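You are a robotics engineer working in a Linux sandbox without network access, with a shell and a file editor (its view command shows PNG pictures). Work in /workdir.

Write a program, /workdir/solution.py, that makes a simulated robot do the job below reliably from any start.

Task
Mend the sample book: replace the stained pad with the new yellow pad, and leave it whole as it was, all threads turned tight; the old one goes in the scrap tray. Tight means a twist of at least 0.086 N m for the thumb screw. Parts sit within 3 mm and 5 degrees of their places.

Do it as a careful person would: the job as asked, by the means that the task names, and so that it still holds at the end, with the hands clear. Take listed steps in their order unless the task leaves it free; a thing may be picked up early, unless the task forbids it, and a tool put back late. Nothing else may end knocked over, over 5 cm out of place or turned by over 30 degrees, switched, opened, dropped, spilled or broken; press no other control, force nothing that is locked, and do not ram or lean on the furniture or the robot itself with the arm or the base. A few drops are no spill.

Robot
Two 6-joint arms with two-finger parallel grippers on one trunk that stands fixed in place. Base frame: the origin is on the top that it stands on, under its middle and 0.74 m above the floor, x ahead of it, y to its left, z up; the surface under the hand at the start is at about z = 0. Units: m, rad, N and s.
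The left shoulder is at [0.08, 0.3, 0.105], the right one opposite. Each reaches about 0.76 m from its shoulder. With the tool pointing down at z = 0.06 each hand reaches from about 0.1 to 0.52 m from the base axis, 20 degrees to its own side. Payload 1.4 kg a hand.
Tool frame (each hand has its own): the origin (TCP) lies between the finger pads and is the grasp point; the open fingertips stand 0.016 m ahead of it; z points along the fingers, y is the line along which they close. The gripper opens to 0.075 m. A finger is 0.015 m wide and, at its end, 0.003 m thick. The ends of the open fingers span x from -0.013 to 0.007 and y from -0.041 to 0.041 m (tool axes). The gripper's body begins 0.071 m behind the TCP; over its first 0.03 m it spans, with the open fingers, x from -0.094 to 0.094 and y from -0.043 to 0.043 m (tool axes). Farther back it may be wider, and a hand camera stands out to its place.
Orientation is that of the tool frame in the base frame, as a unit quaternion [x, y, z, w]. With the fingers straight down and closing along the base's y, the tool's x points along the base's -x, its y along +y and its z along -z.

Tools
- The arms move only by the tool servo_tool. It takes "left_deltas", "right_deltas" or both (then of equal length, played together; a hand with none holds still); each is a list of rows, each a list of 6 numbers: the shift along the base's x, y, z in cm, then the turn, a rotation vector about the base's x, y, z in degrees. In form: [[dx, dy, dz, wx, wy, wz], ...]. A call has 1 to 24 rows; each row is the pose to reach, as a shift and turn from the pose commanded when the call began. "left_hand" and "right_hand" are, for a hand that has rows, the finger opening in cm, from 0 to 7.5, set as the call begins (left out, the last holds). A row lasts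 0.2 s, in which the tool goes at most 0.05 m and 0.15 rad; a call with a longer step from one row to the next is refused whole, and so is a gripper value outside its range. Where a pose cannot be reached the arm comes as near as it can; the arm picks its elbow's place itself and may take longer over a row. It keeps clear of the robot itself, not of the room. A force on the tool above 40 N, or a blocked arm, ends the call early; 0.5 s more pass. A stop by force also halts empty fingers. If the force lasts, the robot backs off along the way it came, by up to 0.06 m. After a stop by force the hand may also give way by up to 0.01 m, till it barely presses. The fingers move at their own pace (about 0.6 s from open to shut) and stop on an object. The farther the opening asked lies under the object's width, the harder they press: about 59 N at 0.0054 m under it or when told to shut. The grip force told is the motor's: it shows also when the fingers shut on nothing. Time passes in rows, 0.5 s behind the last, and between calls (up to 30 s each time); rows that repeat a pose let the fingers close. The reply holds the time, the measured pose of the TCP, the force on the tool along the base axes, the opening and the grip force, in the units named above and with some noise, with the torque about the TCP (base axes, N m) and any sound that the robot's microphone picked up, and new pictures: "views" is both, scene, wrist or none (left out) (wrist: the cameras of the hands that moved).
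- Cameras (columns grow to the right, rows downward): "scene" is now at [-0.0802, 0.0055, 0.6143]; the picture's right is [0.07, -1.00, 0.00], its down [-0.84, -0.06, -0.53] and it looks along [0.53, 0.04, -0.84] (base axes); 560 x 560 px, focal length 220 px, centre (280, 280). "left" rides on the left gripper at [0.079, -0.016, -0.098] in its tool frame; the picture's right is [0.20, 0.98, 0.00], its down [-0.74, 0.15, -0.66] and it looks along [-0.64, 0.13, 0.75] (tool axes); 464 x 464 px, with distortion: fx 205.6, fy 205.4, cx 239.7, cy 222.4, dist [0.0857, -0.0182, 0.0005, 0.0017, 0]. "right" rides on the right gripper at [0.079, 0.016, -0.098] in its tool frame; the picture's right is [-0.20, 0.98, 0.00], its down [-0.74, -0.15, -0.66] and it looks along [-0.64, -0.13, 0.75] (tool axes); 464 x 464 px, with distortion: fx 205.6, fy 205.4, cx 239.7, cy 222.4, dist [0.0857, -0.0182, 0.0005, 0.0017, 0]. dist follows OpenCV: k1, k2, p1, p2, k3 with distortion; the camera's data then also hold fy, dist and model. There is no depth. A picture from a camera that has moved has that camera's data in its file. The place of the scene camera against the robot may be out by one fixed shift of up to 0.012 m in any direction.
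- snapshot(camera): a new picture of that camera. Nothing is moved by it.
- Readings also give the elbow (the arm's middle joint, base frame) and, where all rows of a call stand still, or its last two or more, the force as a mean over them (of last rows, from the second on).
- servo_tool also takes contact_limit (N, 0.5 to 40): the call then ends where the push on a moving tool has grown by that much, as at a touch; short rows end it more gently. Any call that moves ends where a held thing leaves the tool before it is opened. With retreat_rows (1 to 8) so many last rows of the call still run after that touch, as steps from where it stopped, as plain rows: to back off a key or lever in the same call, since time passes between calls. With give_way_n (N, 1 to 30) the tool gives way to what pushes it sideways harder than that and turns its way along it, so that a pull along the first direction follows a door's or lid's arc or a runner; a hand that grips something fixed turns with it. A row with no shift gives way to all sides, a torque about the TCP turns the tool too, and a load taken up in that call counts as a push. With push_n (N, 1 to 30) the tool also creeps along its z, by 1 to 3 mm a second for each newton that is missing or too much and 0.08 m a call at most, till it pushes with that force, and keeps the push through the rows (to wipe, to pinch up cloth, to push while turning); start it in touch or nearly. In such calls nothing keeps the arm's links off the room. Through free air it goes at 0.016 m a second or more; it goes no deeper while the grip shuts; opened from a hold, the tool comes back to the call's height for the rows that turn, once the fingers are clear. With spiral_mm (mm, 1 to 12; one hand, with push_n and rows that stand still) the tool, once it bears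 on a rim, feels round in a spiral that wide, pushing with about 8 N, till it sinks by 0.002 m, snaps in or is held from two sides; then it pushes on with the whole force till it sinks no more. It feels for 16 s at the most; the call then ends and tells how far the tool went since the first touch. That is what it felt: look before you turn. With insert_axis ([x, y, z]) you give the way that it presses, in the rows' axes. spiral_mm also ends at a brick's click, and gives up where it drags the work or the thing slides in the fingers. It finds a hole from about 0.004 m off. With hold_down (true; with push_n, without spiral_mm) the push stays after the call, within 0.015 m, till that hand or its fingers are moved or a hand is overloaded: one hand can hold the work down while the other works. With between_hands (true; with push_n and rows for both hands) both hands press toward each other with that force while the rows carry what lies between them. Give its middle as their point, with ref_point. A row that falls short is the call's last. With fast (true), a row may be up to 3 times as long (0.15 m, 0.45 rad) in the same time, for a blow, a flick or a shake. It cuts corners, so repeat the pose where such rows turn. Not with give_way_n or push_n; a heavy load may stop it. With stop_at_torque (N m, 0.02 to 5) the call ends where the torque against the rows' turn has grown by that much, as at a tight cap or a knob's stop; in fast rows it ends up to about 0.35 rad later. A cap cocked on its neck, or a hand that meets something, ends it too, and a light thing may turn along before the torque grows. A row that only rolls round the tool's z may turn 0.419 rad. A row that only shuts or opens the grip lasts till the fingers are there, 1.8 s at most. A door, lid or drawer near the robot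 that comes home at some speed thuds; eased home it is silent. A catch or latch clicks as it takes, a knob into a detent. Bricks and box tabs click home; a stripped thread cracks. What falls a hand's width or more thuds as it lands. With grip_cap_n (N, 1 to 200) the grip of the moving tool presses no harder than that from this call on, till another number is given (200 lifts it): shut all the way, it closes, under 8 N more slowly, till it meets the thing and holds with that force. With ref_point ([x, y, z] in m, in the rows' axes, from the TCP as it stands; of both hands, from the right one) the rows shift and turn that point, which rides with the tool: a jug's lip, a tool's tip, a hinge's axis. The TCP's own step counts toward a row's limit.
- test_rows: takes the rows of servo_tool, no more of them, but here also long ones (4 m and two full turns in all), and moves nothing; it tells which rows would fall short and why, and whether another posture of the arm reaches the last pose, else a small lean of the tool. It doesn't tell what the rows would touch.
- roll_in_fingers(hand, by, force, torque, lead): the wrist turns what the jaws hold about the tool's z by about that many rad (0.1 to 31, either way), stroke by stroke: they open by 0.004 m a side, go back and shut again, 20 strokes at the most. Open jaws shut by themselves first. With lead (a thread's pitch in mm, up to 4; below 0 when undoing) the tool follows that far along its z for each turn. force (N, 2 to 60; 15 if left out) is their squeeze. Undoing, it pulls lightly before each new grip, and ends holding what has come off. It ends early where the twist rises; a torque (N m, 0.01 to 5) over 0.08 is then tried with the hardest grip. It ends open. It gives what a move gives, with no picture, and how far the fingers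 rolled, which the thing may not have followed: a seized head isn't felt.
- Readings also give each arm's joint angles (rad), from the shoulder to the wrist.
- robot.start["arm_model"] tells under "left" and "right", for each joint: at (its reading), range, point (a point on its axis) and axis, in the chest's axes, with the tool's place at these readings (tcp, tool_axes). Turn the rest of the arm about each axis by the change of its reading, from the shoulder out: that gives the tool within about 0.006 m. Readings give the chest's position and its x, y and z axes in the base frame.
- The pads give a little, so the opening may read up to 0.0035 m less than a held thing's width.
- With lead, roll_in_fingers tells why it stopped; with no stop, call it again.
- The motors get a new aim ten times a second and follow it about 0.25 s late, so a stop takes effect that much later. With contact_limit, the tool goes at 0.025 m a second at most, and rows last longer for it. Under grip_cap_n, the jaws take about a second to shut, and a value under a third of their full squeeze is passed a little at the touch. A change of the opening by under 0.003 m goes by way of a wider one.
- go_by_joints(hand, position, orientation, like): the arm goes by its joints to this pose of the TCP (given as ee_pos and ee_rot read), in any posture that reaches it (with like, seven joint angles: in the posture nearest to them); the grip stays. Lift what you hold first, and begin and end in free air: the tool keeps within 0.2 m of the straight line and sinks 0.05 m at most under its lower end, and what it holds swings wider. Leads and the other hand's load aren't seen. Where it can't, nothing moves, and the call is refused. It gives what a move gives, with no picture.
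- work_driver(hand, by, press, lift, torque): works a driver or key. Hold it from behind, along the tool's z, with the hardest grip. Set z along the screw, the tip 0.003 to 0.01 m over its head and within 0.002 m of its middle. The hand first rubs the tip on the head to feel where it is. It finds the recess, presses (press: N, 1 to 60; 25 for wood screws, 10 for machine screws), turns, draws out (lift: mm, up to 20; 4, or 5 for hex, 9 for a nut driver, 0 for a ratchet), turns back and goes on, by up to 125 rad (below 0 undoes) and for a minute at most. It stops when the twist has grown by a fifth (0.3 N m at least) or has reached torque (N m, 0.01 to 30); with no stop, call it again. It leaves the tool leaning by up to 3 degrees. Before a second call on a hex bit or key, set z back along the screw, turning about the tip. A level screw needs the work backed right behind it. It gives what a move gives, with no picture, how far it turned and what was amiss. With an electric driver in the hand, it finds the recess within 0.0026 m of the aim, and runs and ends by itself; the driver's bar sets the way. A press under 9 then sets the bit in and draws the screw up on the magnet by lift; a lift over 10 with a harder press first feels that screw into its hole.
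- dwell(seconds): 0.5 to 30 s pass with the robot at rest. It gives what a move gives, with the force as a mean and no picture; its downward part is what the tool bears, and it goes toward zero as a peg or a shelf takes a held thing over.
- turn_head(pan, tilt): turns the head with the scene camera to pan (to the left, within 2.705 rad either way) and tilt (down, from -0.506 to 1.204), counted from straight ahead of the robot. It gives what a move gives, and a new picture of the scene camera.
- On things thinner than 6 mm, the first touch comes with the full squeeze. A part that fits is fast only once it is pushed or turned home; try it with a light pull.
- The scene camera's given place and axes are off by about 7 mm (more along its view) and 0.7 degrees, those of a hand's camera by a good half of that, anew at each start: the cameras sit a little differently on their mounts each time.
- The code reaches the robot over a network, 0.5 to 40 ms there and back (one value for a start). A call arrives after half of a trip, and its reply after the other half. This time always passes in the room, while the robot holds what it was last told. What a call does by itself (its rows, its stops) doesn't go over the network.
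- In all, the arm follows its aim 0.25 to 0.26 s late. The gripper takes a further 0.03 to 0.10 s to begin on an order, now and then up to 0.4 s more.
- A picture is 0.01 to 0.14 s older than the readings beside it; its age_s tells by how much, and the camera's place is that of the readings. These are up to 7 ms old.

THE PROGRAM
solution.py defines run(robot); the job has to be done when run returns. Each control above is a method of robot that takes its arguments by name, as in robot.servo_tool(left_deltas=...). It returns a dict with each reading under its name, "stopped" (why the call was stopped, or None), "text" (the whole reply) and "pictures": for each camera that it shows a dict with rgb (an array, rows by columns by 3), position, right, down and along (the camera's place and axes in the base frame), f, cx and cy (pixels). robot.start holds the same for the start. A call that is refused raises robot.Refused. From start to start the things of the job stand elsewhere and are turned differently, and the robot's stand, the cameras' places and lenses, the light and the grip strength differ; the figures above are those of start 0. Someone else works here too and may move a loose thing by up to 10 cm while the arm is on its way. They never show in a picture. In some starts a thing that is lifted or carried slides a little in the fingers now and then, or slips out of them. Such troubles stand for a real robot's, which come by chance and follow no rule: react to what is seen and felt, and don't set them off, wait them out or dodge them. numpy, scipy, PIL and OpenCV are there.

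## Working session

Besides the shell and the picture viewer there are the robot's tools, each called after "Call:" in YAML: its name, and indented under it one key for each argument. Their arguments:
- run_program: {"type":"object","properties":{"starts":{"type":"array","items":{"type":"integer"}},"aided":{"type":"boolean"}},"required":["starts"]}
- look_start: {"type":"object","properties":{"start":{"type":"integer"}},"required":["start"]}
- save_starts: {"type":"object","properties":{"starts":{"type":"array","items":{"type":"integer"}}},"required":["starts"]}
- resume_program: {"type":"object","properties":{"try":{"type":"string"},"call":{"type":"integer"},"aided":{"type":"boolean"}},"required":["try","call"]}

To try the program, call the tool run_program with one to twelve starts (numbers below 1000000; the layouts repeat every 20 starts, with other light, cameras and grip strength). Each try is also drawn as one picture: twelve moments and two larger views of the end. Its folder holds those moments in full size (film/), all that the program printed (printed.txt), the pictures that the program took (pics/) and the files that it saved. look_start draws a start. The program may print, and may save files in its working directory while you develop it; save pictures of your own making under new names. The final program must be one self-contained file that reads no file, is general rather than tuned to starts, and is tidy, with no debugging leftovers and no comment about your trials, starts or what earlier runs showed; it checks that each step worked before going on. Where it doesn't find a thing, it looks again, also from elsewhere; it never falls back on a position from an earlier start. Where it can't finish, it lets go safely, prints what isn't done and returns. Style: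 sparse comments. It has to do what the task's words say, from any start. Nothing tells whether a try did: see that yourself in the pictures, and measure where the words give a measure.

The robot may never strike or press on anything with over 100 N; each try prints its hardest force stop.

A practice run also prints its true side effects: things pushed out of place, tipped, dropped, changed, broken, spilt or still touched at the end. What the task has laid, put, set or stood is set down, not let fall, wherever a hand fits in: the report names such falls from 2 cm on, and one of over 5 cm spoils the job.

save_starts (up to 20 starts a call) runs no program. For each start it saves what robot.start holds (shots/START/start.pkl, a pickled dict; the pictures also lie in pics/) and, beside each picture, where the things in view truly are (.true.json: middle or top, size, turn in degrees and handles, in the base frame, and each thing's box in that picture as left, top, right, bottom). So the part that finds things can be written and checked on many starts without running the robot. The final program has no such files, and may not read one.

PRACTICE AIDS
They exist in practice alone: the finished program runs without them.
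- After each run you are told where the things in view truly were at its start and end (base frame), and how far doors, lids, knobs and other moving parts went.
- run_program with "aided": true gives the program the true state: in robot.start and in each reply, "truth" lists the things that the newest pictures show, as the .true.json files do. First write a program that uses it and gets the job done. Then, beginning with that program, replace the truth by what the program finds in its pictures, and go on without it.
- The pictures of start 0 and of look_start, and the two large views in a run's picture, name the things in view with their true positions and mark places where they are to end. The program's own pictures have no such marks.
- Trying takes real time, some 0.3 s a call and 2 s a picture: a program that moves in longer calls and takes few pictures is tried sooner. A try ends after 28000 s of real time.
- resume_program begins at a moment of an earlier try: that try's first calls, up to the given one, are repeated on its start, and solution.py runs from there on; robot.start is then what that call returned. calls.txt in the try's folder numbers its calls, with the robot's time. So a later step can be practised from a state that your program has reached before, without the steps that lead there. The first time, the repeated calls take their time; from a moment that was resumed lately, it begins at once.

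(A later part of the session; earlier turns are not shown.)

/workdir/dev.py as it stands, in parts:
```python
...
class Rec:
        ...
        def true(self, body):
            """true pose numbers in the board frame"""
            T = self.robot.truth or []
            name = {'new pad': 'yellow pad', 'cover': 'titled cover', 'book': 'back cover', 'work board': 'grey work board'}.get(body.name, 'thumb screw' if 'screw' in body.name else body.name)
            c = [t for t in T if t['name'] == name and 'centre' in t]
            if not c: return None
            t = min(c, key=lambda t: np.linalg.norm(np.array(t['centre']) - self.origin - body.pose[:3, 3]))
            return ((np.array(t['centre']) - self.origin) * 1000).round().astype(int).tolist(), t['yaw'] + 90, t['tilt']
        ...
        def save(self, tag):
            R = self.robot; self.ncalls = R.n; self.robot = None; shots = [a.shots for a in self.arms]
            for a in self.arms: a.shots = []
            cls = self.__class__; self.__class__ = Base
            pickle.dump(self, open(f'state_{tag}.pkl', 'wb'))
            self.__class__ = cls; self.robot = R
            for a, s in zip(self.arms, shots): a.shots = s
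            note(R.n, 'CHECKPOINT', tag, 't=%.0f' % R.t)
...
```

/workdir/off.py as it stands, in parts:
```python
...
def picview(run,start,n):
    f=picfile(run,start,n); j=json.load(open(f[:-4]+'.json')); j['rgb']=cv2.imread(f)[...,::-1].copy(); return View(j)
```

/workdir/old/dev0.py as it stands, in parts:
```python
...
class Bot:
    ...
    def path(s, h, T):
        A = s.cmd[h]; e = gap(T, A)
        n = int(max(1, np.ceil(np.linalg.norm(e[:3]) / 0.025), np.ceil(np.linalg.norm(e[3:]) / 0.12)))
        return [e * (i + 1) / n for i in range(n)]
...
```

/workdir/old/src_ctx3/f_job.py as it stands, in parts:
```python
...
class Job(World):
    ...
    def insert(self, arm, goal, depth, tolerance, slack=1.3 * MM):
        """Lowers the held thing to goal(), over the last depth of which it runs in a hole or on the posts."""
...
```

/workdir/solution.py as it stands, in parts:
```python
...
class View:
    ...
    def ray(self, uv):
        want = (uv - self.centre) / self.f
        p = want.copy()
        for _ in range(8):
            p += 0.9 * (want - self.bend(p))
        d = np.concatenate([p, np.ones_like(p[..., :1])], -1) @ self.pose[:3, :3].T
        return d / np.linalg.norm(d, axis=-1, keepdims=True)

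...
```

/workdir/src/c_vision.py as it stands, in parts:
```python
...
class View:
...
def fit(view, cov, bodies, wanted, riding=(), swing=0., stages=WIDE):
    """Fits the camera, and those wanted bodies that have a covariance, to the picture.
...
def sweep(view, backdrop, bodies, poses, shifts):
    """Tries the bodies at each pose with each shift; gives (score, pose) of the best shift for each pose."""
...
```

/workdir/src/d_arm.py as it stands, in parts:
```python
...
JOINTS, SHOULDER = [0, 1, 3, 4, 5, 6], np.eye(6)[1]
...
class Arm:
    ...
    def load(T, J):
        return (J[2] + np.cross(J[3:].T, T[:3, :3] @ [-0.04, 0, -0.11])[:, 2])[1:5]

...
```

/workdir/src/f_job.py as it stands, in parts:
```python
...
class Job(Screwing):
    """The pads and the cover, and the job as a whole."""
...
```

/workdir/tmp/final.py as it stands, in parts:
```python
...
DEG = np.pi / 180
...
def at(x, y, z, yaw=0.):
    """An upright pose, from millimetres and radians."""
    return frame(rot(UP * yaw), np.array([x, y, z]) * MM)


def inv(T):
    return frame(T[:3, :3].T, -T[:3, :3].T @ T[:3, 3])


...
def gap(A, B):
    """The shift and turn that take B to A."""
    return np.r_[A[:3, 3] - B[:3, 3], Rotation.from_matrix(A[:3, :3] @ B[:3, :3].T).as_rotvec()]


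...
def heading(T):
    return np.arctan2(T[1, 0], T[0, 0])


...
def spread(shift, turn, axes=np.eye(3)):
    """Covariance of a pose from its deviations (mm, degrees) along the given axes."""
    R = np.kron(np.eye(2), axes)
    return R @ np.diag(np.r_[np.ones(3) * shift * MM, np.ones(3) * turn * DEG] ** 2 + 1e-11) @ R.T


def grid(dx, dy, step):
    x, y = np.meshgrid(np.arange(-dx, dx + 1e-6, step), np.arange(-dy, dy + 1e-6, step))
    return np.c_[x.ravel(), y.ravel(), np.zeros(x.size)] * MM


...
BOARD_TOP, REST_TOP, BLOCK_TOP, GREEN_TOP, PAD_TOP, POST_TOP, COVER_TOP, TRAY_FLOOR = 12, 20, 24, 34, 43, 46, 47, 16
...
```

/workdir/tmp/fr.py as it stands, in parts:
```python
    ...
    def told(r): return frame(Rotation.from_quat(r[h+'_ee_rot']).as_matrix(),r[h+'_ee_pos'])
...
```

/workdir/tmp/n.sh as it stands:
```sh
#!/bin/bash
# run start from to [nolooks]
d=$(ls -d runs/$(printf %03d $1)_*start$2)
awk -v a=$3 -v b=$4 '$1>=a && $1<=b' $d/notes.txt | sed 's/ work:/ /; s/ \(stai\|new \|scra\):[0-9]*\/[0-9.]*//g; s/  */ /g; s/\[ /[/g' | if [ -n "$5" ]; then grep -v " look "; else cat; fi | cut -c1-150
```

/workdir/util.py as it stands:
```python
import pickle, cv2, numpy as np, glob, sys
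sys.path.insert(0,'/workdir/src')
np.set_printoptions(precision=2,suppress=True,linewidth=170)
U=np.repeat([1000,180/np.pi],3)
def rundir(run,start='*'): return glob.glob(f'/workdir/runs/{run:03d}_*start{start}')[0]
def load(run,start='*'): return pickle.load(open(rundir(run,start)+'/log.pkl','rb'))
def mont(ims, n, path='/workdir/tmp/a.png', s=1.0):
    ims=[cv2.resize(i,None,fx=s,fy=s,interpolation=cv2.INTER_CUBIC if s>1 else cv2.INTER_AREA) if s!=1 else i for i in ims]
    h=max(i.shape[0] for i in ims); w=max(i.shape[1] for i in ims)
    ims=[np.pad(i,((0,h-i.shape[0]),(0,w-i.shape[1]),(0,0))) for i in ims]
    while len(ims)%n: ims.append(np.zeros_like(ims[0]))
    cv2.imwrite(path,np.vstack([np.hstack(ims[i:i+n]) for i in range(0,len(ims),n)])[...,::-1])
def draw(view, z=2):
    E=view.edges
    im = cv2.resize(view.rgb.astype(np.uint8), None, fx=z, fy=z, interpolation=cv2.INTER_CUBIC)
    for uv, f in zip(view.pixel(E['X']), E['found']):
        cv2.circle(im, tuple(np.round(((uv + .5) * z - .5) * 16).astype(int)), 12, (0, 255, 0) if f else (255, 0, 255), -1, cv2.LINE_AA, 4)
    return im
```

```bash
cd /workdir; grep -h "CHECKPOINT \(tightl\|inr\)" runs/030_start212/notes.txt runs/030_start202/notes.txt runs/030_start214/notes.txt; tmp/n.sh 30 212 576 810 x | grep -v "lifted\|pressed"; echo; tmp/n.sh 30 202 750 895 x | grep -v "lifted\|pressed"; echo;  tmp/n.sh 30 214 290 330 x;
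```

```text
573 CHECKPOINT tightl t=934
844 CHECKPOINT inr t=1352
747 CHECKPOINT tightl t=1202
888 CHECKPOINT inr t=1396
564 CHECKPOINT tightl t=954
699 CHECKPOINT inr t=1102
577 book [-1.41 0.8 0.23 0.15 0.66 -0.62] true ([0, 0, 29], 0.0, 0)
580 bore -55 [0.92 0.1 0. ] [-1.02 0.69 -0. 0. 0. -0.72] true ([0, 0, 29], 0.0, 0)
588 shows 0.62 677/861 [0. 0. 0. 0. 0. 0.] true ([109, -24, 27], 157.0, 0)
601 gripped [108.85 -23.82 24. -0. 0. 0.02] true ([110, -24, 29], 157.0, 1)
603 TROUBLE Trouble('the right thumb screw slipped out of the fingers')
610 HUNT right thumb screw [110. -24. 26.5] tilt 0 head 0 ev 1808/1975 true ([109, -25, 27], 157.0, 0)
616 book [-0.69 0.76 0.15 0.22 0.42 -0.37] true ([0, 0, 29], 0.0, 0)
619 bore -55 [0.4 1.33 0. ] [-0.47 0.61 -0. 0. -0. -0.46] true ([0, 0, 29], 0.0, 0)
637 gripped [108.95 -24.86 24. -0. -0. 0.11] true ([109, -25, 27], 157.0, 0)
640 CHECKPOINT overr t=1051
645 above [0.17 0.89 7.51 -0.07 0.07 0.46] true ([13, -51, 58], 152.0, 1)
647 down [0.14 0.53 6.04 -0.6 0.22 0.41] true ([13, -51, 56], 152.0, 1)
649 turned [-0.91 -0.61 5.97 0.3 0.4 -98.6 ] true ([16, -52, 56], 53.0, 1)
671 above [1.13 0.3 6.75 -0.31 0.35 -0.44] true ([16, -53, 60], 151.0, 1)
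673 down [0.57 0.17 2.94 -0.87 0.78 -0.59] true ([16, -53, 56], 151.0, 1)
675 turned [1.38 0.8 2.74 1.05 1.39 -99.73] true ([17, -52, 56], 52.0, 1)
696 above [-0.52 1.08 7.85 -0.08 0.55 -0.43] true ([15, -52, 61], 151.0, 1)
698 down [-0.65 0.2 2.66 -0.82 1.14 -0.53] true ([15, -53, 56], 151.0, 1)
700 turned [0.44 0.63 2.71 1.4 1.16 -99.95] true ([16, -52, 56], 52.0, 1)
745 above [1.01 1.31 7.88 -0.18 0.13 -0.16] true ([16, -52, 61], 152.0, 1)
747 down [0.23 1.18 2.75 -0.82 0.66 -0.06] true ([16, -52, 56], 152.0, 1)
749 turned [1.08 0.33 2.61 1.01 0.76 -99.02] true ([17, -52, 56], 53.0, 1)
765 above [1.02 0.76 13.37 -0.05 -0.51 0.11] true ([110, -23, 40], 157.0, 1)
767 down [-0.43 -0.54 0.45 -1.16 0.59 0.14] true ([109, -25, 27], 157.0, 2)
771 shows 0.50 696/834 [0. 0. 0. 0. 0. 0.] true ([109, -25, 27], 157.0, 0)
771 parked [-1.27 -0.23 -0.63 -0.01 -0.31 -0.02] true ([109, -25, 27], 157.0, 0)
778 book [0.2 2.48 0.39 0.39 0.19 0.35] true ([1, 1, 29], 0.0, 0)
781 bore -55 [-0.08 -0.88 0. ] [0.33 2.14 -0. 0. -0. 0.21] true ([1, 1, 29], 0.0, 0)
790 shows 0.72 693/862 [0. 0. 0. 0. 0. 0.] true ([109, -25, 27], 157.0, 0)
801 gripped [108.7 -24.76 24. -0. -0. 0.03] true ([109, -24, 27], 157.0, 0)
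805 CHECKPOINT overr t=1316

751 book [0.41 0.5 -0.02 0.09 -0.11 -0.27] true ([0, 0, 29], 0.0, 0)
754 bore -55 None [0.24 0.46 -0. 0. -0. -0.33] true ([0, 0, 29], 0.0, 0)
761 shows 0.85 749/907 [0. 0. 0. 0. 0. 0.] true ([110, -25, 27], 152.0, 0)
776 gripped [110.25 -24.85 24. -0. -0. -0.05] true ([111, -24, 28], 152.0, 2)
779 CHECKPOINT overr t=1250
792 above [0.43 0.76 7.57 -0.07 -0.12 0.12] true ([17, -55, 63], 147.0, 0)
794 down [0.26 0.02 0.8 -0.92 0.5 0.27] true ([16, -56, 56], 147.0, 1)
796 turned [1. 1.19 0.93 1.26 1.26 -98.93] true ([15, -54, 56], 48.0, 2)
826 above [1.13 0.35 7.54 -0.4 0.52 -0.47] true ([17, -55, 63], 147.0, 1)
828 down [0.56 -0.34 0.71 -1.24 1.16 -0.49] true ([17, -56, 56], 147.0, 2)
830 turned [1.64 0.04 0.86 1.34 1.72 -99.32] true ([16, -55, 56], 48.0, 2)
862 above [-0.52 1.32 8.04 0.09 0.6 -0.46] true ([16, -55, 63], 147.0, 1)
864 down [-0.73 0.56 0.29 -0.87 1.39 -0.4 ] true ([16, -55, 56], 147.0, 2)
866 turned [0.76 1. -2.26 1.83 1.35 -99.22] true ([16, -55, 53], 49.0, 0)
888 CHECKPOINT inr t=1396

290 tray 0.74 [-55.1 -225.34 12. -0. -0. -0.1 ] true ([-55, -225, 23], 0.0, 0)
296 down [1.29 0.04 1.05 0.6 -0.22 0.07] true ([-53, -226, 21], 0.0, 0)
301 set 0.29 [1.41 -0.16 0.43 -0.34 0.44 -0.04] true ([-53, -226, 21], 0.0, 0)
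301 TROUBLE Trouble('the stained pad does not lie where it was put')
305 scene tray [6. -6. 0. 0. 0. 0.] true ([-55, -225, 23], 0.0, 0)
311 HUNT stained pad [-52.43 -225.85 20.5 ] tilt 0 head 0 ev 17373/33828 true ([-53, -226, 21], 0.0, 0)
311 CHECKPOINT old t=556
316 book [1.53 -0.74 0.49 -0.12 -0.17 -0.01] true ([1, -1, 29], 0.0, 0)
319 bore -55 [-1.5 1.3 0. ] [1.5 -0.55 0. -0. -0. -0.01] true ([1, -1, 29], 0.0, 0)
321 bore 55 [-0.92 -0.04 0. ] [1.49 -0.57 0. -0. -0. -0.01] true ([1, -1, 29], 0.0, 0)
324 found 0.64 [-60.26 224.79 20. 0. -0. -0.07] true ([-60, 225, 25], 0.0, 0)
```

```bash
cd /workdir; cat > tmp/w.py <<'EOF'
import sys; sys.path.insert(0,'/workdir')
from off import *
run,start,a,b,h=sys.argv[1:6]; log=load(int(run),int(start))
for n,name,kw,r in log:
    if int(a)<=n<=int(b):
        rows=kw.get(h+'_deltas'); 
        print(n,name[:5],len(rows) if rows else '',kw.get(h+'_hand',''),(np.array(r[h+'_ee_pos'])*1000).round(1),np.array(r[h+'_joint angles'])[JOINTS],r[h+'_gripper_width'],r[h+'_ft_force'])
EOF
python tmp/w.py 30 101 578 621 right; python tmp/w.py 30 202 768 777 right
```

```text
578 servo 7  [442.1   0.8  44.9] [ 0.75  0.87  0.89  1.38  1.56 -1.83] 0.0399 [0.0, 0.3, -0.7]
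768 servo 2  [442.5  -9.1  46.7] [ 0.74  0.82  0.99  1.32  1.57 -1.8 ] 0.0398 [0.7, -0.2, -0.3]
769 servo 2  [442.2 -11.2  45.2] [ 0.74  0.82  0.99  1.32  1.58 -1.8 ] 0.0398 [-5.2, -3.9, -1.7]
770 servo 2  [442.4 -11.2  45.4] [ 0.74  0.82  0.99  1.32  1.58 -1.8 ] 0.0398 [0.2, -0.1, -0.2]
771 servo 2  [442.5 -10.9  45.5] [ 0.74  0.82  0.99  1.32  1.58 -1.8 ] 0.0398 [0.4, 0.7, 1.3]Traceback (most recent call last):
  File "/workdir/tmp/w.py", line 7, in <module>
    print(n,name[:5],len(rows) if rows else '',kw.get(h+'_hand',''),(np.array(r[h+'_ee_pos'])*1000).round(1),np.array(r[h+'_joint angles'])[JOINTS],r[h+'_gripper_width'],r[h+'_ft_force'])
                                                                              ~^^^^^^^^^^^^^
KeyError: 'right_ee_pos'
Traceback (most recent call last):
  File "/workdir/tmp/w.py", line 7, in <module>
    print(n,name[:5],len(rows) if rows else '',kw.get(h+'_hand',''),(np.array(r[h+'_ee_pos'])*1000).round(1),np.array(r[h+'_joint angles'])[JOINTS],r[h+'_gripper_width'],r[h+'_ft_force'])
                                                                              ~^^^^^^^^^^^^^
KeyError: 'right_ee_pos'
```

```bash
cd /workdir; sed -i 's/    if int(a)<=n<=int(b):/    if int(a)<=n<=int(b) and h+"_ee_pos" in r:/; s/np.array(r\[h+._joint angles.\])\[JOINTS\]/(np.array(r[h+"_joint angles"])[JOINTS]*1000).round().astype(int)/' tmp/w.py; python tmp/w.py 30 101 578 621 right | cut -c1-110; python tmp/w.py 30 202 771 777 right | cut -c1-110;  python tmp/w.py 30 212 596 602 right | cut -c1-110
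```

```text
578 servo 7  [442.1   0.8  44.9] [  750   874   894  1381  1557 -1833] 0.0399 [0.0, 0.3, -0.7]
580 servo 2  [445.4   5.8  51.9] [  754   874   864  1384  1559 -1833] 0.0399 [-6.4, -5.6, -3.0]
581 servo 2  [445.6   5.5  50.6] [  754   901   822  1415  1560 -1833] 0.0399 [-6.7, -7.2, -2.6]
582 servo 2  [441.    2.9  43.4] [  756   918   819  1436  1559 -1829] 0.0399 [-4.2, -2.3, -1.6]
583 servo 2  [441.1   3.8  47.2] [  757   911   817  1436  1560 -1824] 0.0399 [-4.6, -3.9, -1.4]
585 servo 2  [441.9   2.4  47.5] [  756   911   817  1436  1566 -1813] 0.0399 [-2.0, -2.2, -1.5]
586 servo 2  [443.8   4.5  53. ] [  756   911   792  1445  1566 -1813] 0.0399 [-4.0, -3.1, -1.4]
587 servo 2  [445.8   5.2  53.4] [  754   939   742  1475  1564 -1808] 0.0399 [-2.8, -1.3, -0.8]
588 servo 2  [443.2   2.3  51.4] [  752   946   737  1492  1560 -1796] 0.0399 [-9.0, -6.7, -2.9]
589 servo 2  [442.4  -0.7  45.9] [  749   955   742  1494  1560 -1791] 0.0399 [4.2, 4.2, 1.6]
590 servo 2  [444.2   1.7  49.8] [  750   946   740  1485  1560 -1792] 0.0399 [-3.7, -3.1, -1.2]
591 servo 2  [442.   -0.2  46.9] [  750   946   752  1487  1560 -1791] 0.0399 [-2.9, -2.6, -0.4]
592 servo 2  [443.4   1.8  51. ] [  750   944   740  1489  1560 -1792] 0.0399 [-4.4, -4.3, -2.8]
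593 servo 2  [442.7   0.6  50.2] [  750   946   740  1494  1560 -1792] 0.0399 [-6.1, -5.5, -2.1]
594 servo 2  [443.3   0.1  45.9] [  749   956   737  1494  1560 -1792] 0.0399 [-4.7, -3.2, -2.5]
595 servo 2  [445.5   3.2  53.2] [  750   956   707  1504  1560 -1789] 0.0399 [-6.4, -6.6, -2.5]
596 servo 2  [444.6   4.2  55.2] [  752   967   679  1524  1559 -1780] 0.0399 [-4.8, -4.3, -1.8]
598 servo 2  [442.5   4.5  50.2] [  756   983   668  1531  1555 -1761] 0.0399 [-6.3, -6.8, -4.0]
599 servo 2  [439.4   0.5  44.3] [  754   981   698  1527  1557 -1761] 0.0399 [-1.2, 1.0, 1.0]
600 servo 2  [442.5   3.8  52.1] [  756   963   698  1513  1560 -1763] 0.0399 [3.5, 3.1, 1.3]
601 servo 2  [439.9   0.7  47.4] [  754   965   714  1515  1559 -1763] 0.0399 [-5.9, -3.4, -2.0]
602 servo 2  [441.7   3.5  48.7] [  756   965   710  1506  1559 -1766] 0.0399 [-3.0, -2.4, -2.1]
603 servo 2  [439.    0.7  44.5] [  756   963   728  1506  1560 -1766] 0.0399 [-4.5, -4.0, -3.1]
604 servo 2  [440.9   3.9  53.3] [  757   944   730  1497  1559 -1772] 0.0399 [-0.9, -0.4, 0.3]
605 servo 2  [441.    1.1  47.7] [  754   948   745  1489  1559 -1772] 0.0399 [-2.0, -1.8, -0.4]
606 servo 2  [441.9   2.2  45.8] [  754   946   756  1475  1559 -1772] 0.0399 [5.4, 4.9, 1.7]
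607 servo 2  [442.4   2.3  47.8] [  754   942   754  1477  1560 -1778] 0.0399 [-4.6, -4.4, -1.7]
608 servo 2  [442.8   3.2  50.4] [  754   944   744  1482  1560 -1777] 0.0399 [-5.6, -5.2, -2.1]
609 servo 2  [442.   2.  44.] [  754   956   744  1484  1560 -1777] 0.0399 [0.7, 0.5, -0.7]
611 servo 2  [443.8   1.5  52.4] [  752   942   738  1489  1562 -1778] 0.0399 [-6.3, -5.1, -3.8]
612 servo 2  [445.9   3.4  54.6] [  750   963   689  1513  1560 -1777] 0.0399 [-1.7, -2.1, -0.8]
613 servo 2  [444.4   1.3  48.2] [  749   977   688  1520  1557 -1778] 0.0399 [-4.1, -5.1, -1.6]
614 servo 2  [444.    0.9  48.2] [  749   977   688  1524  1557 -1778] 0.0399 [-6.9, -6.9, -3.2]
615 servo 2  [442.8  -0.5  45.7] [  749   977   700  1522  1557 -1778] 0.0399 [-0.9, -1.1, -0.4]
616 servo 2  [444.2   0.6  49.5] [  749   969   700  1517  1557 -1778] 0.0399 [2.2, 2.2, 1.1]
617 servo 2  [442.2  -0.7  46.7] [  749   969   712  1515  1557 -1778] 0.0399 [0.0, -1.1, -1.2]
618 servo 2  [442.5   1.3  47.9] [  750   965   712  1510  1557 -1778] 0.0399 [3.2, 2.4, 0.0]
619 servo 1 0.0 [443.    1.   48.8] [  750   967   705  1515  1557 -1778] 0.0202 [-6.6, -6.3, -0.4]
621 servo 10  [443.5   0.3  56. ] [  749   901   798  1449  1559 -1777] 0.0202 [5.5, 5.7, 2.1]
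771 servo 2  [442.5 -10.9  45.5] [  738   819   991  1321  1576 -1798] 0.0398 [0.4, 0.7, 1.3]
773 servo 2  [442.1  -9.9  45.8] [  740   819   991  1319  1576 -1798] 0.0398 [-2.0, -0.9, -0.8]
775 servo 1 0.0 [443.4  -8.9  46.6] [  740   820   984  1319  1576 -1798] 0.0205 [-6.5, -6.8, -0.6]
777 servo 7  [444.   -8.4  60.5] [  740   822   927  1372  1576 -1799] 0.0205 [-2.8, -3.6, -0.3]
597 servo 2  [438.9   5.7  47.2] [  756   836   949  1328  1539 -1808] 0.0404 [-4.7, -4.7, -2.2]
598 servo 2  [439.5   5.4  47.6] [  756   836   948  1328  1545 -1806] 0.0404 [-1.4, -0.9, -1.0]
600 servo 1 0.0 [440.2   6.   50.9] [  756   836   935  1335  1543 -1808] 0.0203 [-0.5, 0.3, 0.7]
602 servo 7  [442.1   7.9  70.4] [  756   834   862  1393  1543 -1808] 0.0 [0.1, 0.2, -0.1]
```

```bash
cd /workdir; ls shots | tr '\n' ' '; ls runs/030_start210/pics | head -8; cat > tmp/fb.py <<'EOF'
import sys; sys.path.insert(0,'/workdir')
from off import *
def bodies():
    J=Job.__new__(Job)
    class R: start=pickle.load(open(rundir(27,27)+'/start.pkl','rb')); Refused=Exception
    return Job(R())
J=bodies(); keep=[dict(vars(b)) for b in J.bodies]
def trial(view):
    for b,k in zip(J.bodies,keep): vars(b).update(k)
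    found = sweep(view, [], J.bodies, [at(310, 0, 0, a * DEG) for a in range(-20, 21, 4)], grid(130, 250, 6))
    view.pose = inv(found[0][1]) @ view.told
    fit(view, spread(np.array([12, 12, 7]), np.array([0.7, 0.7, 3])), J.bodies, J.bodies)
    where=view.told@inv(view.pose)
    print('sweep',[(round(s,2),(p[:2,3]*1000).round().tolist(),round(heading(p)/DEG)) for s,p in found[:2]],'seen %.2f/%d'%(J.board.seen,J.board.shown),'view %.2f'%view.seen,(where[:3,3]*1000).round(),round(heading(where)/DEG,1))
    return draw(view,2)
if __name__=='__main__':
    ims=[]
    for s,ns in ((210,(1,2,3)),(202,(1,))):
        ims.append(trial(View(pickle.load(open(rundir(30,s)+'/start.pkl','rb'))['pictures']['scene']))[150:750,200:900])
        for n in ns: ims.append(trial(picview(30,s,n))[150:750,200:900])
    mont(ims,2,s=.9)
EOF
python tmp/fb.py
```

```text
0 1 10 11 12 13 14 15 16 17 18 19 2 3 4 5 6 7 8 9 000_left.json
000_left.png
000_right.json
000_right.png
000_scene.json
000_scene.png
001_scene.json
001_scene.png
sweep [(np.float32(0.71), [342.0, -28.0], 0), (np.float32(0.41), [342.0, -28.0], 4)] seen 0.35/257 view 0.60 [337. -27.   1.] 0.4
sweep [(np.float32(0.72), [336.0, -28.0], 0), (np.float32(0.44), [336.0, -34.0], 4)] seen 0.42/254 view 0.63 [337. -28.   1.] 0.4
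sweep [(np.float32(0.67), [342.0, -28.0], 0), (np.float32(0.44), [342.0, -34.0], 4)] seen 0.42/271 view 0.58 [340. -29.   3.] 0.3
sweep [(np.float32(0.7), [336.0, -28.0], 0), (np.float32(0.42), [342.0, -28.0], 4)] seen 0.54/274 view 0.62 [333. -28.  -1.] 0.3
sweep [(np.float32(0.69), [336.0, 38.0], 0), (np.float32(0.43), [336.0, 32.0], 4)] seen 0.43/290 view 0.55 [329.  36.   3.] 0.4
sweep [(np.float32(0.69), [336.0, 38.0], 0), (np.float32(0.45), [336.0, 38.0], 4)] seen 0.46/290 view 0.62 [329.  37.   5.] 0.5
```

View /workdir/tmp/a.png

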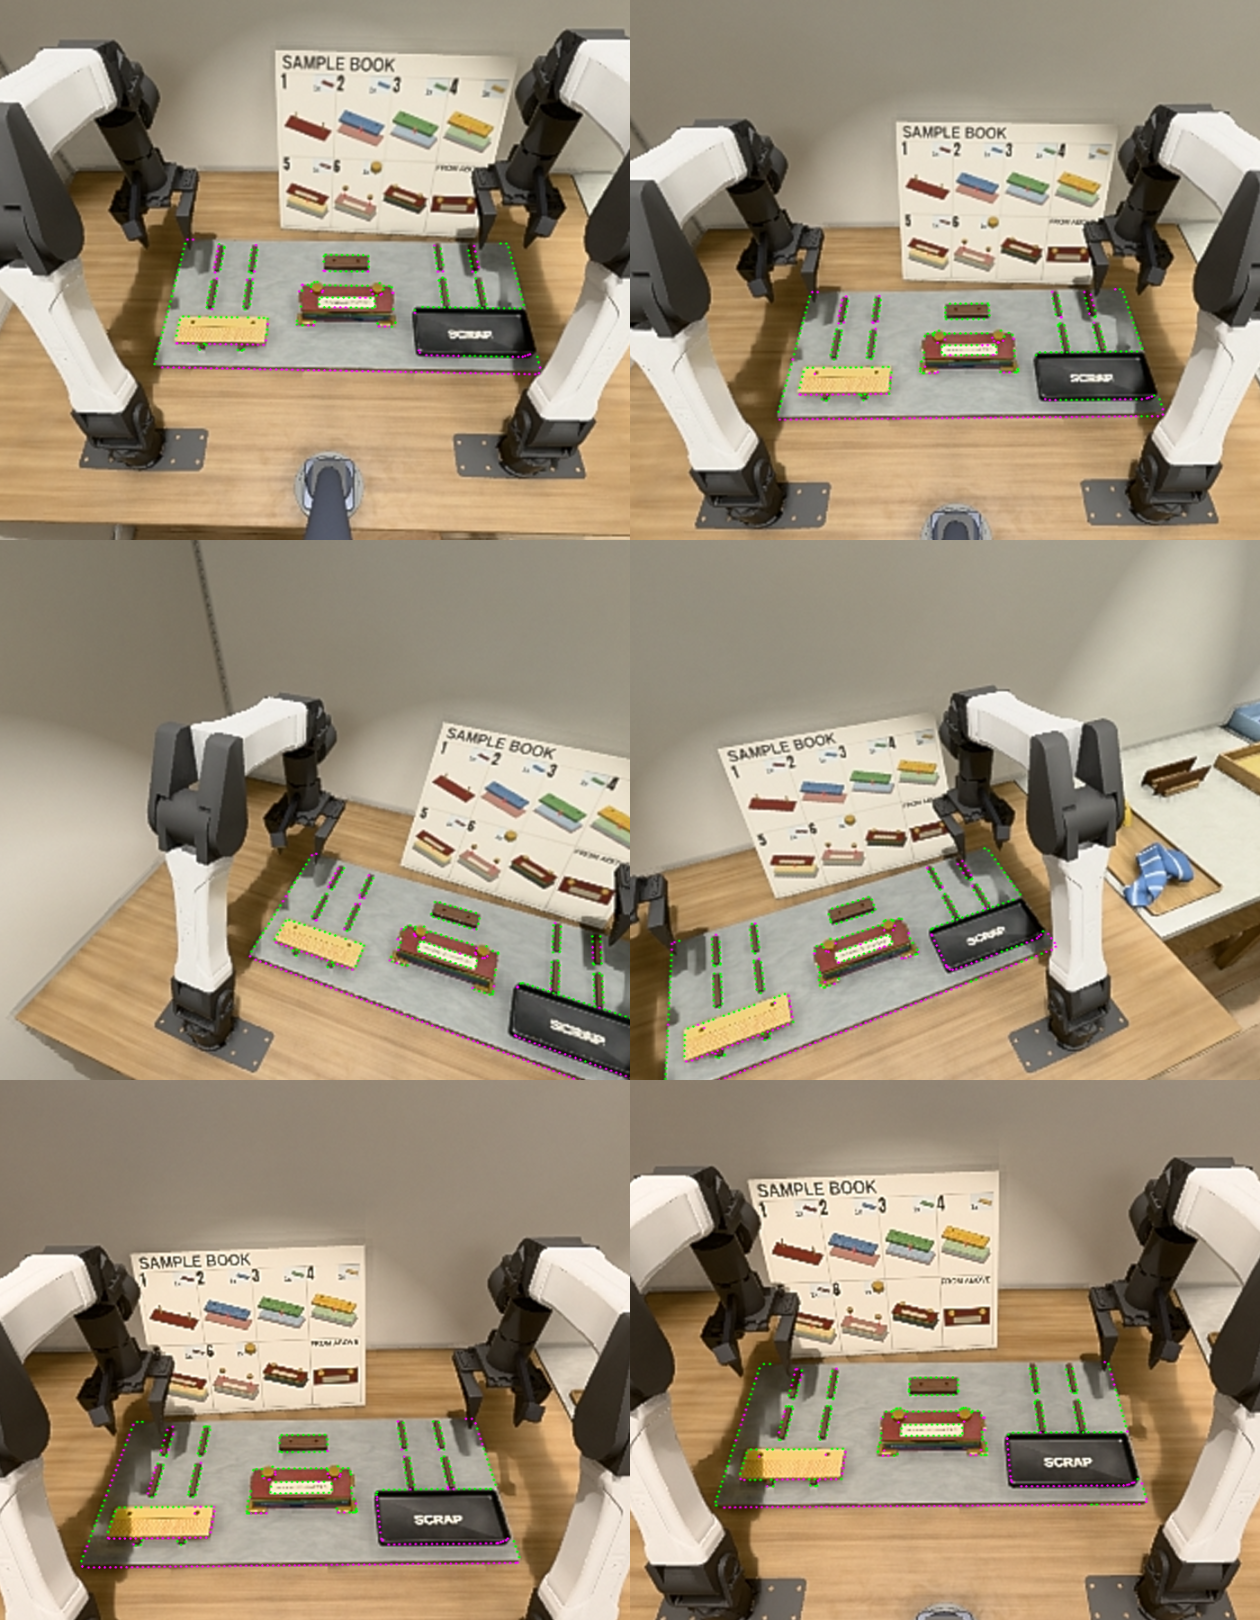

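Call:
save_starts:
  starts: [900000,900001,900002,900003,900004,900005,900006,900007,900008,900009,900010,900011,900012,900013,900014,900015,900016,900017,900018,900019]

```text
shots/900000: start.pkl, pics/000_scene.true.json, pics/000_right.true.json, pics/000_left.true.json
shots/900001: start.pkl, pics/000_scene.true.json, pics/000_right.true.json, pics/000_left.true.json
shots/900002: start.pkl, pics/000_scene.true.json, pics/000_right.true.json, pics/000_left.true.json
shots/900003: start.pkl, pics/000_scene.true.json, pics/000_right.true.json, pics/000_left.true.json
shots/900004: start.pkl, pics/000_scene.true.json, pics/000_right.true.json, pics/000_left.true.json
shots/900005: start.pkl, pics/000_scene.true.json, pics/000_right.true.json, pics/000_left.true.json
shots/900006: start.pkl, pics/000_scene.true.json, pics/000_right.true.json, pics/000_left.true.json
shots/900007: start.pkl, pics/000_scene.true.json, pics/000_right.true.json, pics/000_left.true.json
shots/900008: start.pkl, pics/000_scene.true.json, pics/000_right.true.json, pics/000_left.true.json
shots/900009: start.pkl, pics/000_scene.true.json, pics/000_right.true.json, pics/000_left.true.json
shots/900010: start.pkl, pics/000_scene.true.json, pics/000_right.true.json, pics/000_left.true.json
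shots/900011: start.pkl, pics/000_scene.true.json, pics/000_right.true.json, pics/000_left.true.json
shots/900012: start.pkl, pics/000_scene.true.json, pics/000_right.true.json, pics/000_left.true.json
shots/900013: start.pkl, pics/000_scene.true.json, pics/000_right.true.json, pics/000_left.true.json
shots/900014: start.pkl, pics/000_scene.true.json, pics/000_right.true.json, pics/000_left.true.json
shots/900015: start.pkl, pics/000_scene.true.json, pics/000_right.true.json, pics/000_left.true.json
shots/900016: start.pkl, pics/000_scene.true.json, pics/000_right.true.json, pics/000_left.true.json
shots/900017: start.pkl, pics/000_scene.true.json, pics/000_right.true.json, pics/000_left.true.json
shots/900018: start.pkl, pics/000_scene.true.json, pics/000_right.true.json, pics/000_left.true.json
shots/900019: start.pkl, pics/000_scene.true.json, pics/000_right.true.json, pics/000_left.true.json
```

Call:
save_starts:
  starts: [900020,900021,900022,900023,900024,900025,900026,900027,900028,900029,900030,900031,900032,900033,900034,900035,900036,900037,900038,900039]

```text
shots/900020: start.pkl, pics/000_scene.true.json, pics/000_right.true.json, pics/000_left.true.json
shots/900021: start.pkl, pics/000_scene.true.json, pics/000_right.true.json, pics/000_left.true.json
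shots/900022: start.pkl, pics/000_scene.true.json, pics/000_right.true.json, pics/000_left.true.json
shots/900023: start.pkl, pics/000_scene.true.json, pics/000_right.true.json, pics/000_left.true.json
shots/900024: start.pkl, pics/000_scene.true.json, pics/000_right.true.json, pics/000_left.true.json
shots/900025: start.pkl, pics/000_scene.true.json, pics/000_right.true.json, pics/000_left.true.json
shots/900026: start.pkl, pics/000_scene.true.json, pics/000_right.true.json, pics/000_left.true.json
shots/900027: start.pkl, pics/000_scene.true.json, pics/000_right.true.json, pics/000_left.true.json
shots/900028: start.pkl, pics/000_scene.true.json, pics/000_right.true.json, pics/000_left.true.json
shots/900029: start.pkl, pics/000_scene.true.json, pics/000_right.true.json, pics/000_left.true.json
shots/900030: start.pkl, pics/000_scene.true.json, pics/000_right.true.json, pics/000_left.true.json
shots/900031: start.pkl, pics/000_scene.true.json, pics/000_right.true.json, pics/000_left.true.json
shots/900032: start.pkl, pics/000_scene.true.json, pics/000_right.true.json, pics/000_left.true.json
shots/900033: start.pkl, pics/000_scene.true.json, pics/000_right.true.json, pics/000_left.true.json
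shots/900034: start.pkl, pics/000_scene.true.json, pics/000_right.true.json, pics/000_left.true.json
shots/900035: start.pkl, pics/000_scene.true.json, pics/000_right.true.json, pics/000_left.true.json
shots/900036: start.pkl, pics/000_scene.true.json, pics/000_right.true.json, pics/000_left.true.json
shots/900037: start.pkl, pics/000_scene.true.json, pics/000_right.true.json, pics/000_left.true.json
shots/900038: start.pkl, pics/000_scene.true.json, pics/000_right.true.json, pics/000_left.true.json
shots/900039: start.pkl, pics/000_scene.true.json, pics/000_right.true.json, pics/000_left.true.json
```

Call:
save_starts:
  starts: [900040,900041,900042,900043,900044,900045,900046,900047,900048,900049,900050,900051,900052,900053,900054,900055,900056,900057,900058,900059]

```text
shots/900040: start.pkl, pics/000_scene.true.json, pics/000_right.true.json, pics/000_left.true.json
shots/900041: start.pkl, pics/000_scene.true.json, pics/000_right.true.json, pics/000_left.true.json
shots/900042: start.pkl, pics/000_scene.true.json, pics/000_right.true.json, pics/000_left.true.json
shots/900043: start.pkl, pics/000_scene.true.json, pics/000_right.true.json, pics/000_left.true.json
shots/900044: start.pkl, pics/000_scene.true.json, pics/000_right.true.json, pics/000_left.true.json
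shots/900045: start.pkl, pics/000_scene.true.json, pics/000_right.true.json, pics/000_left.true.json
shots/900046: start.pkl, pics/000_scene.true.json, pics/000_right.true.json, pics/000_left.true.json
shots/900047: start.pkl, pics/000_scene.true.json, pics/000_right.true.json, pics/000_left.true.json
shots/900048: start.pkl, pics/000_scene.true.json, pics/000_right.true.json, pics/000_left.true.json
shots/900049: start.pkl, pics/000_scene.true.json, pics/000_right.true.json, pics/000_left.true.json
shots/900050: start.pkl, pics/000_scene.true.json, pics/000_right.true.json, pics/000_left.true.json
shots/900051: start.pkl, pics/000_scene.true.json, pics/000_right.true.json, pics/000_left.true.json
shots/900052: start.pkl, pics/000_scene.true.json, pics/000_right.true.json, pics/000_left.true.json
shots/900053: start.pkl, pics/000_scene.true.json, pics/000_right.true.json, pics/000_left.true.json
shots/900054: start.pkl, pics/000_scene.true.json, pics/000_right.true.json, pics/000_left.true.json
shots/900055: start.pkl, pics/000_scene.true.json, pics/000_right.true.json, pics/000_left.true.json
shots/900056: start.pkl, pics/000_scene.true.json, pics/000_right.true.json, pics/000_left.true.json
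shots/900057: start.pkl, pics/000_scene.true.json, pics/000_right.true.json, pics/000_left.true.json
shots/900058: start.pkl, pics/000_scene.true.json, pics/000_right.true.json, pics/000_left.true.json
shots/900059: start.pkl, pics/000_scene.true.json, pics/000_right.true.json, pics/000_left.true.json
```

```bash
cd /workdir; cmp solution.py old/final_028.py && echo "solution = run 028 program"; cat > tmp/fb2.py <<'EOF'
import sys; sys.path.insert(0,'/workdir')
from off import *
import json
rows=[]
for s in range(int(sys.argv[1]),int(sys.argv[2])):
    class R: start=pickle.load(open(f'shots/{s}/start.pkl','rb')); Refused=Exception
    J=Job(R()); view=View(R.start['pictures']['scene'])
    T=json.load(open(f'shots/{s}/pics/000_scene.true.json')); T=T if isinstance(T,list) else T.get('things',T)
    c=np.array([t for t in T if t['name']=='back cover'][0]['centre'])
    found = sweep(view, [], J.bodies, [at(310, 0, 0, a * DEG) for a in range(-20, 21, 4)], grid(130, 250, 6))
    res=[]
    for k,P in enumerate((found[0][1], found[0][1]@at(60,0,0), found[0][1]@at(0,70,0,.2), found[0][1]@at(-90,0,0))):
        view.pose = inv(P) @ view.told
        for b in J.things:
            if b.holder: b.pose=J.book.pose@b.seat
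        fit(view, spread(np.array([12, 12, 7]), np.array([0.7, 0.7, 3])), J.bodies, J.bodies)
        where, eye = view.told @ inv(view.pose), view.told[:3, 3]; ray = where[:3, 3] - eye
        e=(eye - ray * eye[2] / ray[2]-c)[:2]*1000
        res+=[J.board.seen,view.seen,np.linalg.norm(e)]
        if k==0:
            tray=J.tray; 
            poses = [tray.pose @ at(0, 0, 0, turn * DEG) for turn in range(-45, 46, 5)]
    rows.append([s%1000,found[0][0],*res])
np.save(f'tmp/fb_{sys.argv[1]}.npy',rows)
EOF
(timeout 560 python tmp/fb2.py 900000 900030 &) ; timeout 560 python tmp/fb2.py 900030 900060; sleep 20; python - <<'EOF'
import numpy as np
np.set_printoptions(precision=2,suppress=True,linewidth=150)
R=np.vstack([np.load('/workdir/tmp/fb_900000.npy'),np.load('/workdir/tmp/fb_900030.npy')])
print('sweep, board.seen, view.seen, err'); print(np.percentile(R[:,1:5],[0,5,25,50,100],axis=0))
print(R[np.argsort(R[:,3])[:6],:5])
W=R[:,5:].reshape(-1,3); W=W[W[:,2]>35]; print('wrong fits',len(W),np.percentile(W[:,:2],[50,95,100],axis=0))
EOF
```

```text
solution = run 028 program
sweep, board.seen, view.seen, err
[[ 0.43  0.39  0.55  1.76]
 [ 0.55  0.43  0.57  3.05]
 [ 0.63  0.46  0.59  6.36]
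 [ 0.66  0.54  0.62  9.33]
 [ 0.77  0.72  0.71 25.28]]
[[28.    0.73  0.41  0.55 14.59]
 [52.    0.71  0.44  0.56  3.06]
 [11.    0.63  0.55  0.56 11.42]
 [56.    0.65  0.44  0.57 10.46]
 [14.    0.69  0.45  0.57 19.79]
 [44.    0.68  0.43  0.57 12.79]]
wrong fits 180 [[0.07 0.21]
 [0.22 0.27]
 [0.24 0.31]]
```

```bash
cd /workdir; cat > tmp/th.py <<'EOF'
import sys,re,glob,numpy as np
from collections import defaultdict
np.set_printoptions(precision=2,suppress=True,linewidth=150)
D=defaultdict(list)
for run in map(int,sys.argv[1:]):
  for d in glob.glob(f'/workdir/runs/{run:03d}_*'):
    ph='start'; prev=''; short=0; tag=d.split('/')[-1].replace('_start',':')
    for l in open(d+'/notes.txt'):
        m=re.match(r'\d+ CHECKPOINT (\w+)',l)
        if m:
            ph=m[1]
            if ph.startswith('begun'):
                x=re.search(r' w\d (\S+) work:\d+/(\S+)',prev); D['begin view'].append((float(x[1]),tag)); D['begin board'].append((float(x[2]),tag))
        m=re.match(r'\d+ (set|stacked|found|tray|shows) (\S+)',l)
        if m: D[m[1]+' '+(ph if m[1]!='shows' else '')].append((float(m[2]),tag))
        m=re.match(r'\d+ stacked \S+ \[(.*?)\]',l)
        if m:
            v=np.array(m[1].split(),float); D['stacked z '+ph].append((v[2],tag)); D['stacked xy '+ph].append((np.abs(v[:2]).max(),tag)); D['stacked rx '+ph].append((abs(v[3]),tag)); D['stacked ry '+ph].append((abs(v[4]),tag)); D['stacked rz '+ph].append((abs(v[5]),tag))
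        if ' short twist' in l: short+=1
        m=re.match(r'\d+ tight \[(.*?)\].*, (\d+)\], ',l)
        if m and int(m[2])<=50: D['proud'].append((float(m[1].split()[2])-47,tag)); D['short strokes'].append((short,tag)); short=0
        m=re.search(r' look .* w\d (\S+) ',l)
        if m: D['view'].append((float(m[1]),tag)); prev=l
for k,v in sorted(D.items()):
    v.sort(); print(k.ljust(20),str(len(v)).rjust(5),np.percentile([a for a,_ in v],[0,3,50,97,100]),v[0][1],v[-1][1])
EOF
python tmp/th.py 26 27 30
```

```text
begin board             72 [0.76 0.76 0.83 0.9  0.9 ] 026:19 030:219
begin view              72 [0.75 0.75 0.82 0.89 0.89] 026:19 030:219
found cover             36 [0.63 0.67 0.78 0.95 0.97] 030:101 030:212
found old               40 [0.32 0.39 0.62 0.7  0.72] 027:10 030:214
found overc              2 [0.65 0.66 0.75 0.84 0.85] 026:0 026:10
found parkedr           37 [0.6  0.62 0.69 0.91 0.91] 030:235 026:18
found stacked           38 [0.63 0.64 0.71 0.9  0.9 ] 027:23 030:116
proud                   71 [-1.92 -1.5  -0.09  2.06  2.7 ] 027:27 026:11
set cover               36 [0.29 0.39 0.7  0.78 0.78] 030:214 030:219
set overc                1 [0.88 0.88 0.88 0.88 0.88] 026:10 026:10
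set parkedr             36 [0.63 0.64 0.72 0.91 0.92] 026:0 026:11
short strokes           71 [ 4.   5.   5.   8.9 25. ] 026:19 027:28
shows                  152 [0.27 0.37 0.53 0.79 0.85] 027:10 030:202
stacked overc           36 [0.63 0.64 0.72 0.94 0.95] 026:0 026:11
stacked overn           36 [0.46 0.52 0.72 0.88 0.89] 026:10 026:15
stacked rx overc        36 [0.09 0.15 0.28 0.42 0.45] 026:10 030:116
stacked rx overn        36 [0.   0.01 0.81 1.71 1.92] 027:35 027:20
stacked ry overc        36 [0.01 0.14 0.38 1.01 1.85] 026:0 026:19
stacked ry overn        36 [0.05 0.06 0.26 0.75 0.96] 030:206 026:18
stacked rz overc        36 [0.   0.01 0.1  0.25 0.34] 026:6 027:19
stacked rz overn        36 [0.   0.01 0.26 0.57 0.61] 027:25 026:0
stacked xy overc        36 [0.12 0.13 0.49 0.85 0.86] 026:2 030:217
stacked xy overn        36 [0.27 0.27 0.9  2.02 2.2 ] 026:19 026:15
stacked z overc         36 [-0.23  0.17  0.45  0.65  1.96] 026:10 026:19
stacked z overn         36 [-1.82 -1.8  -0.12  1.29  1.5 ] 027:20 026:18
tray cover              36 [0.17 0.17 0.69 0.9  0.91] 030:116 030:225
view                  6439 [0.43 0.68 0.83 0.97 0.98] 030:214 030:235
```

```bash
cd /workdir; cat > tmp/ft.py <<'EOF'
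import sys; sys.path.insert(0,'/workdir')
from off import *
rows=[]
for s in range(int(sys.argv[1]),int(sys.argv[2])):
    class R: start=pickle.load(open(f'shots/{s}/start.pkl','rb')); Refused=Exception
    J=Job(R()); view=View(R.start['pictures']['scene'])
    found = sweep(view, [], J.bodies, [at(310, 0, 0, a * DEG) for a in range(-20, 21, 4)], grid(130, 250, 6))
    view.pose = inv(found[0][1]) @ view.told
    fit(view, spread(np.array([12, 12, 7]), np.array([0.7, 0.7, 3])), J.bodies, J.bodies)
    tray=J.tray; tray.pose=at(-55,-225,BOARD_TOP)
    poses = [tray.pose @ at(0, 0, 0, turn * DEG) for turn in range(-45, 46, 5)]
    score,pose=sweep(view,[J.board],[tray],poses,grid(126,126,3))[0]
    rows.append([s%1000,score,*(gap(pose,tray.pose)*U)[[0,1,5]]])
np.save(f'tmp/ft_{sys.argv[1]}.npy',rows)
EOF
(timeout 560 python tmp/ft.py 900000 900030 &) ; timeout 560 python tmp/ft.py 900030 900060; sleep 15; python - <<'EOF'
import numpy as np
np.set_printoptions(precision=2,suppress=True,linewidth=150)
R=np.vstack([np.load('/workdir/tmp/ft_900000.npy'),np.load('/workdir/tmp/ft_900030.npy')])
print(np.percentile(R[:,1:],[0,5,25,50,95,100],axis=0)); print(R[np.argsort(R[:,1])[:5]])
EOF
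grep -h "scene tray" runs/0{26,27,30}_*/notes.txt | awk '{print $4,$5,$6,$9,$10}' | sort | uniq -c
```

```text
[[ 0.4  -9.    0.    0.  ]
 [ 0.48 -9.    0.    0.  ]
 [ 0.59 -6.    3.    0.  ]
 [ 0.72 -6.    3.    0.  ]
 [ 0.9   3.    6.15  0.  ]
 [ 0.93  3.    9.    0.  ]]
[[27.    0.4   0.    3.    0.  ]
 [53.    0.4  -9.    9.    0.  ]
 [46.    0.43 -9.    3.    0.  ]
 [35.    0.48  3.    6.    0.  ]
 [37.    0.48 -6.    3.    0.  ]]
      1 [ 0. -3. 0. 0.]
      1 [ 0. -6. 0. 0.]
      1 [ 0. -9. 0. 0.]
     16 [ 6. -3. 0. 0.]
     13 [ 6. -6. 0. 0.]
      1 [ 6. -9. 0. 0.]
     19 [ 9. -3. 0. 0.]
      3 [ 9. -6. 0. 0.]
      3 [ 9. -9. 0. 0.]
      4 [-3. -3. 0. 0.] true
      3 [-3. -6. 0. 0.] true
      1 [-3. -9. 0. 0.] true
      1 [-3. 0. 0. 0.] true
      1 [-3. 3. 0. 0.] true
      1 [-3. 6. 0. 0.] true
      1 [3. 0. 0. 0.] true
      1 [6. 0. 0. 0.] true
      1 [9. 0. 0. 0.] true
```

```bash
cd /workdir && ls && wc -l src/*.py solution.py && cmp solution.py old/final_028.py && echo same
```

```text
__pycache__
build.py
dev.py
flow.py
off.py
old
pics
replay.py
runs
shots
solution.py
src
start0
stub.py
tmp
util.py
    97 src/a_geometry.py
   174 src/b_model.py
   420 src/c_vision.py
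   277 src/d_arm.py
   127 src/e_world.py
   729 src/f_job.py
  1800 solution.py
  3624 total
same
```

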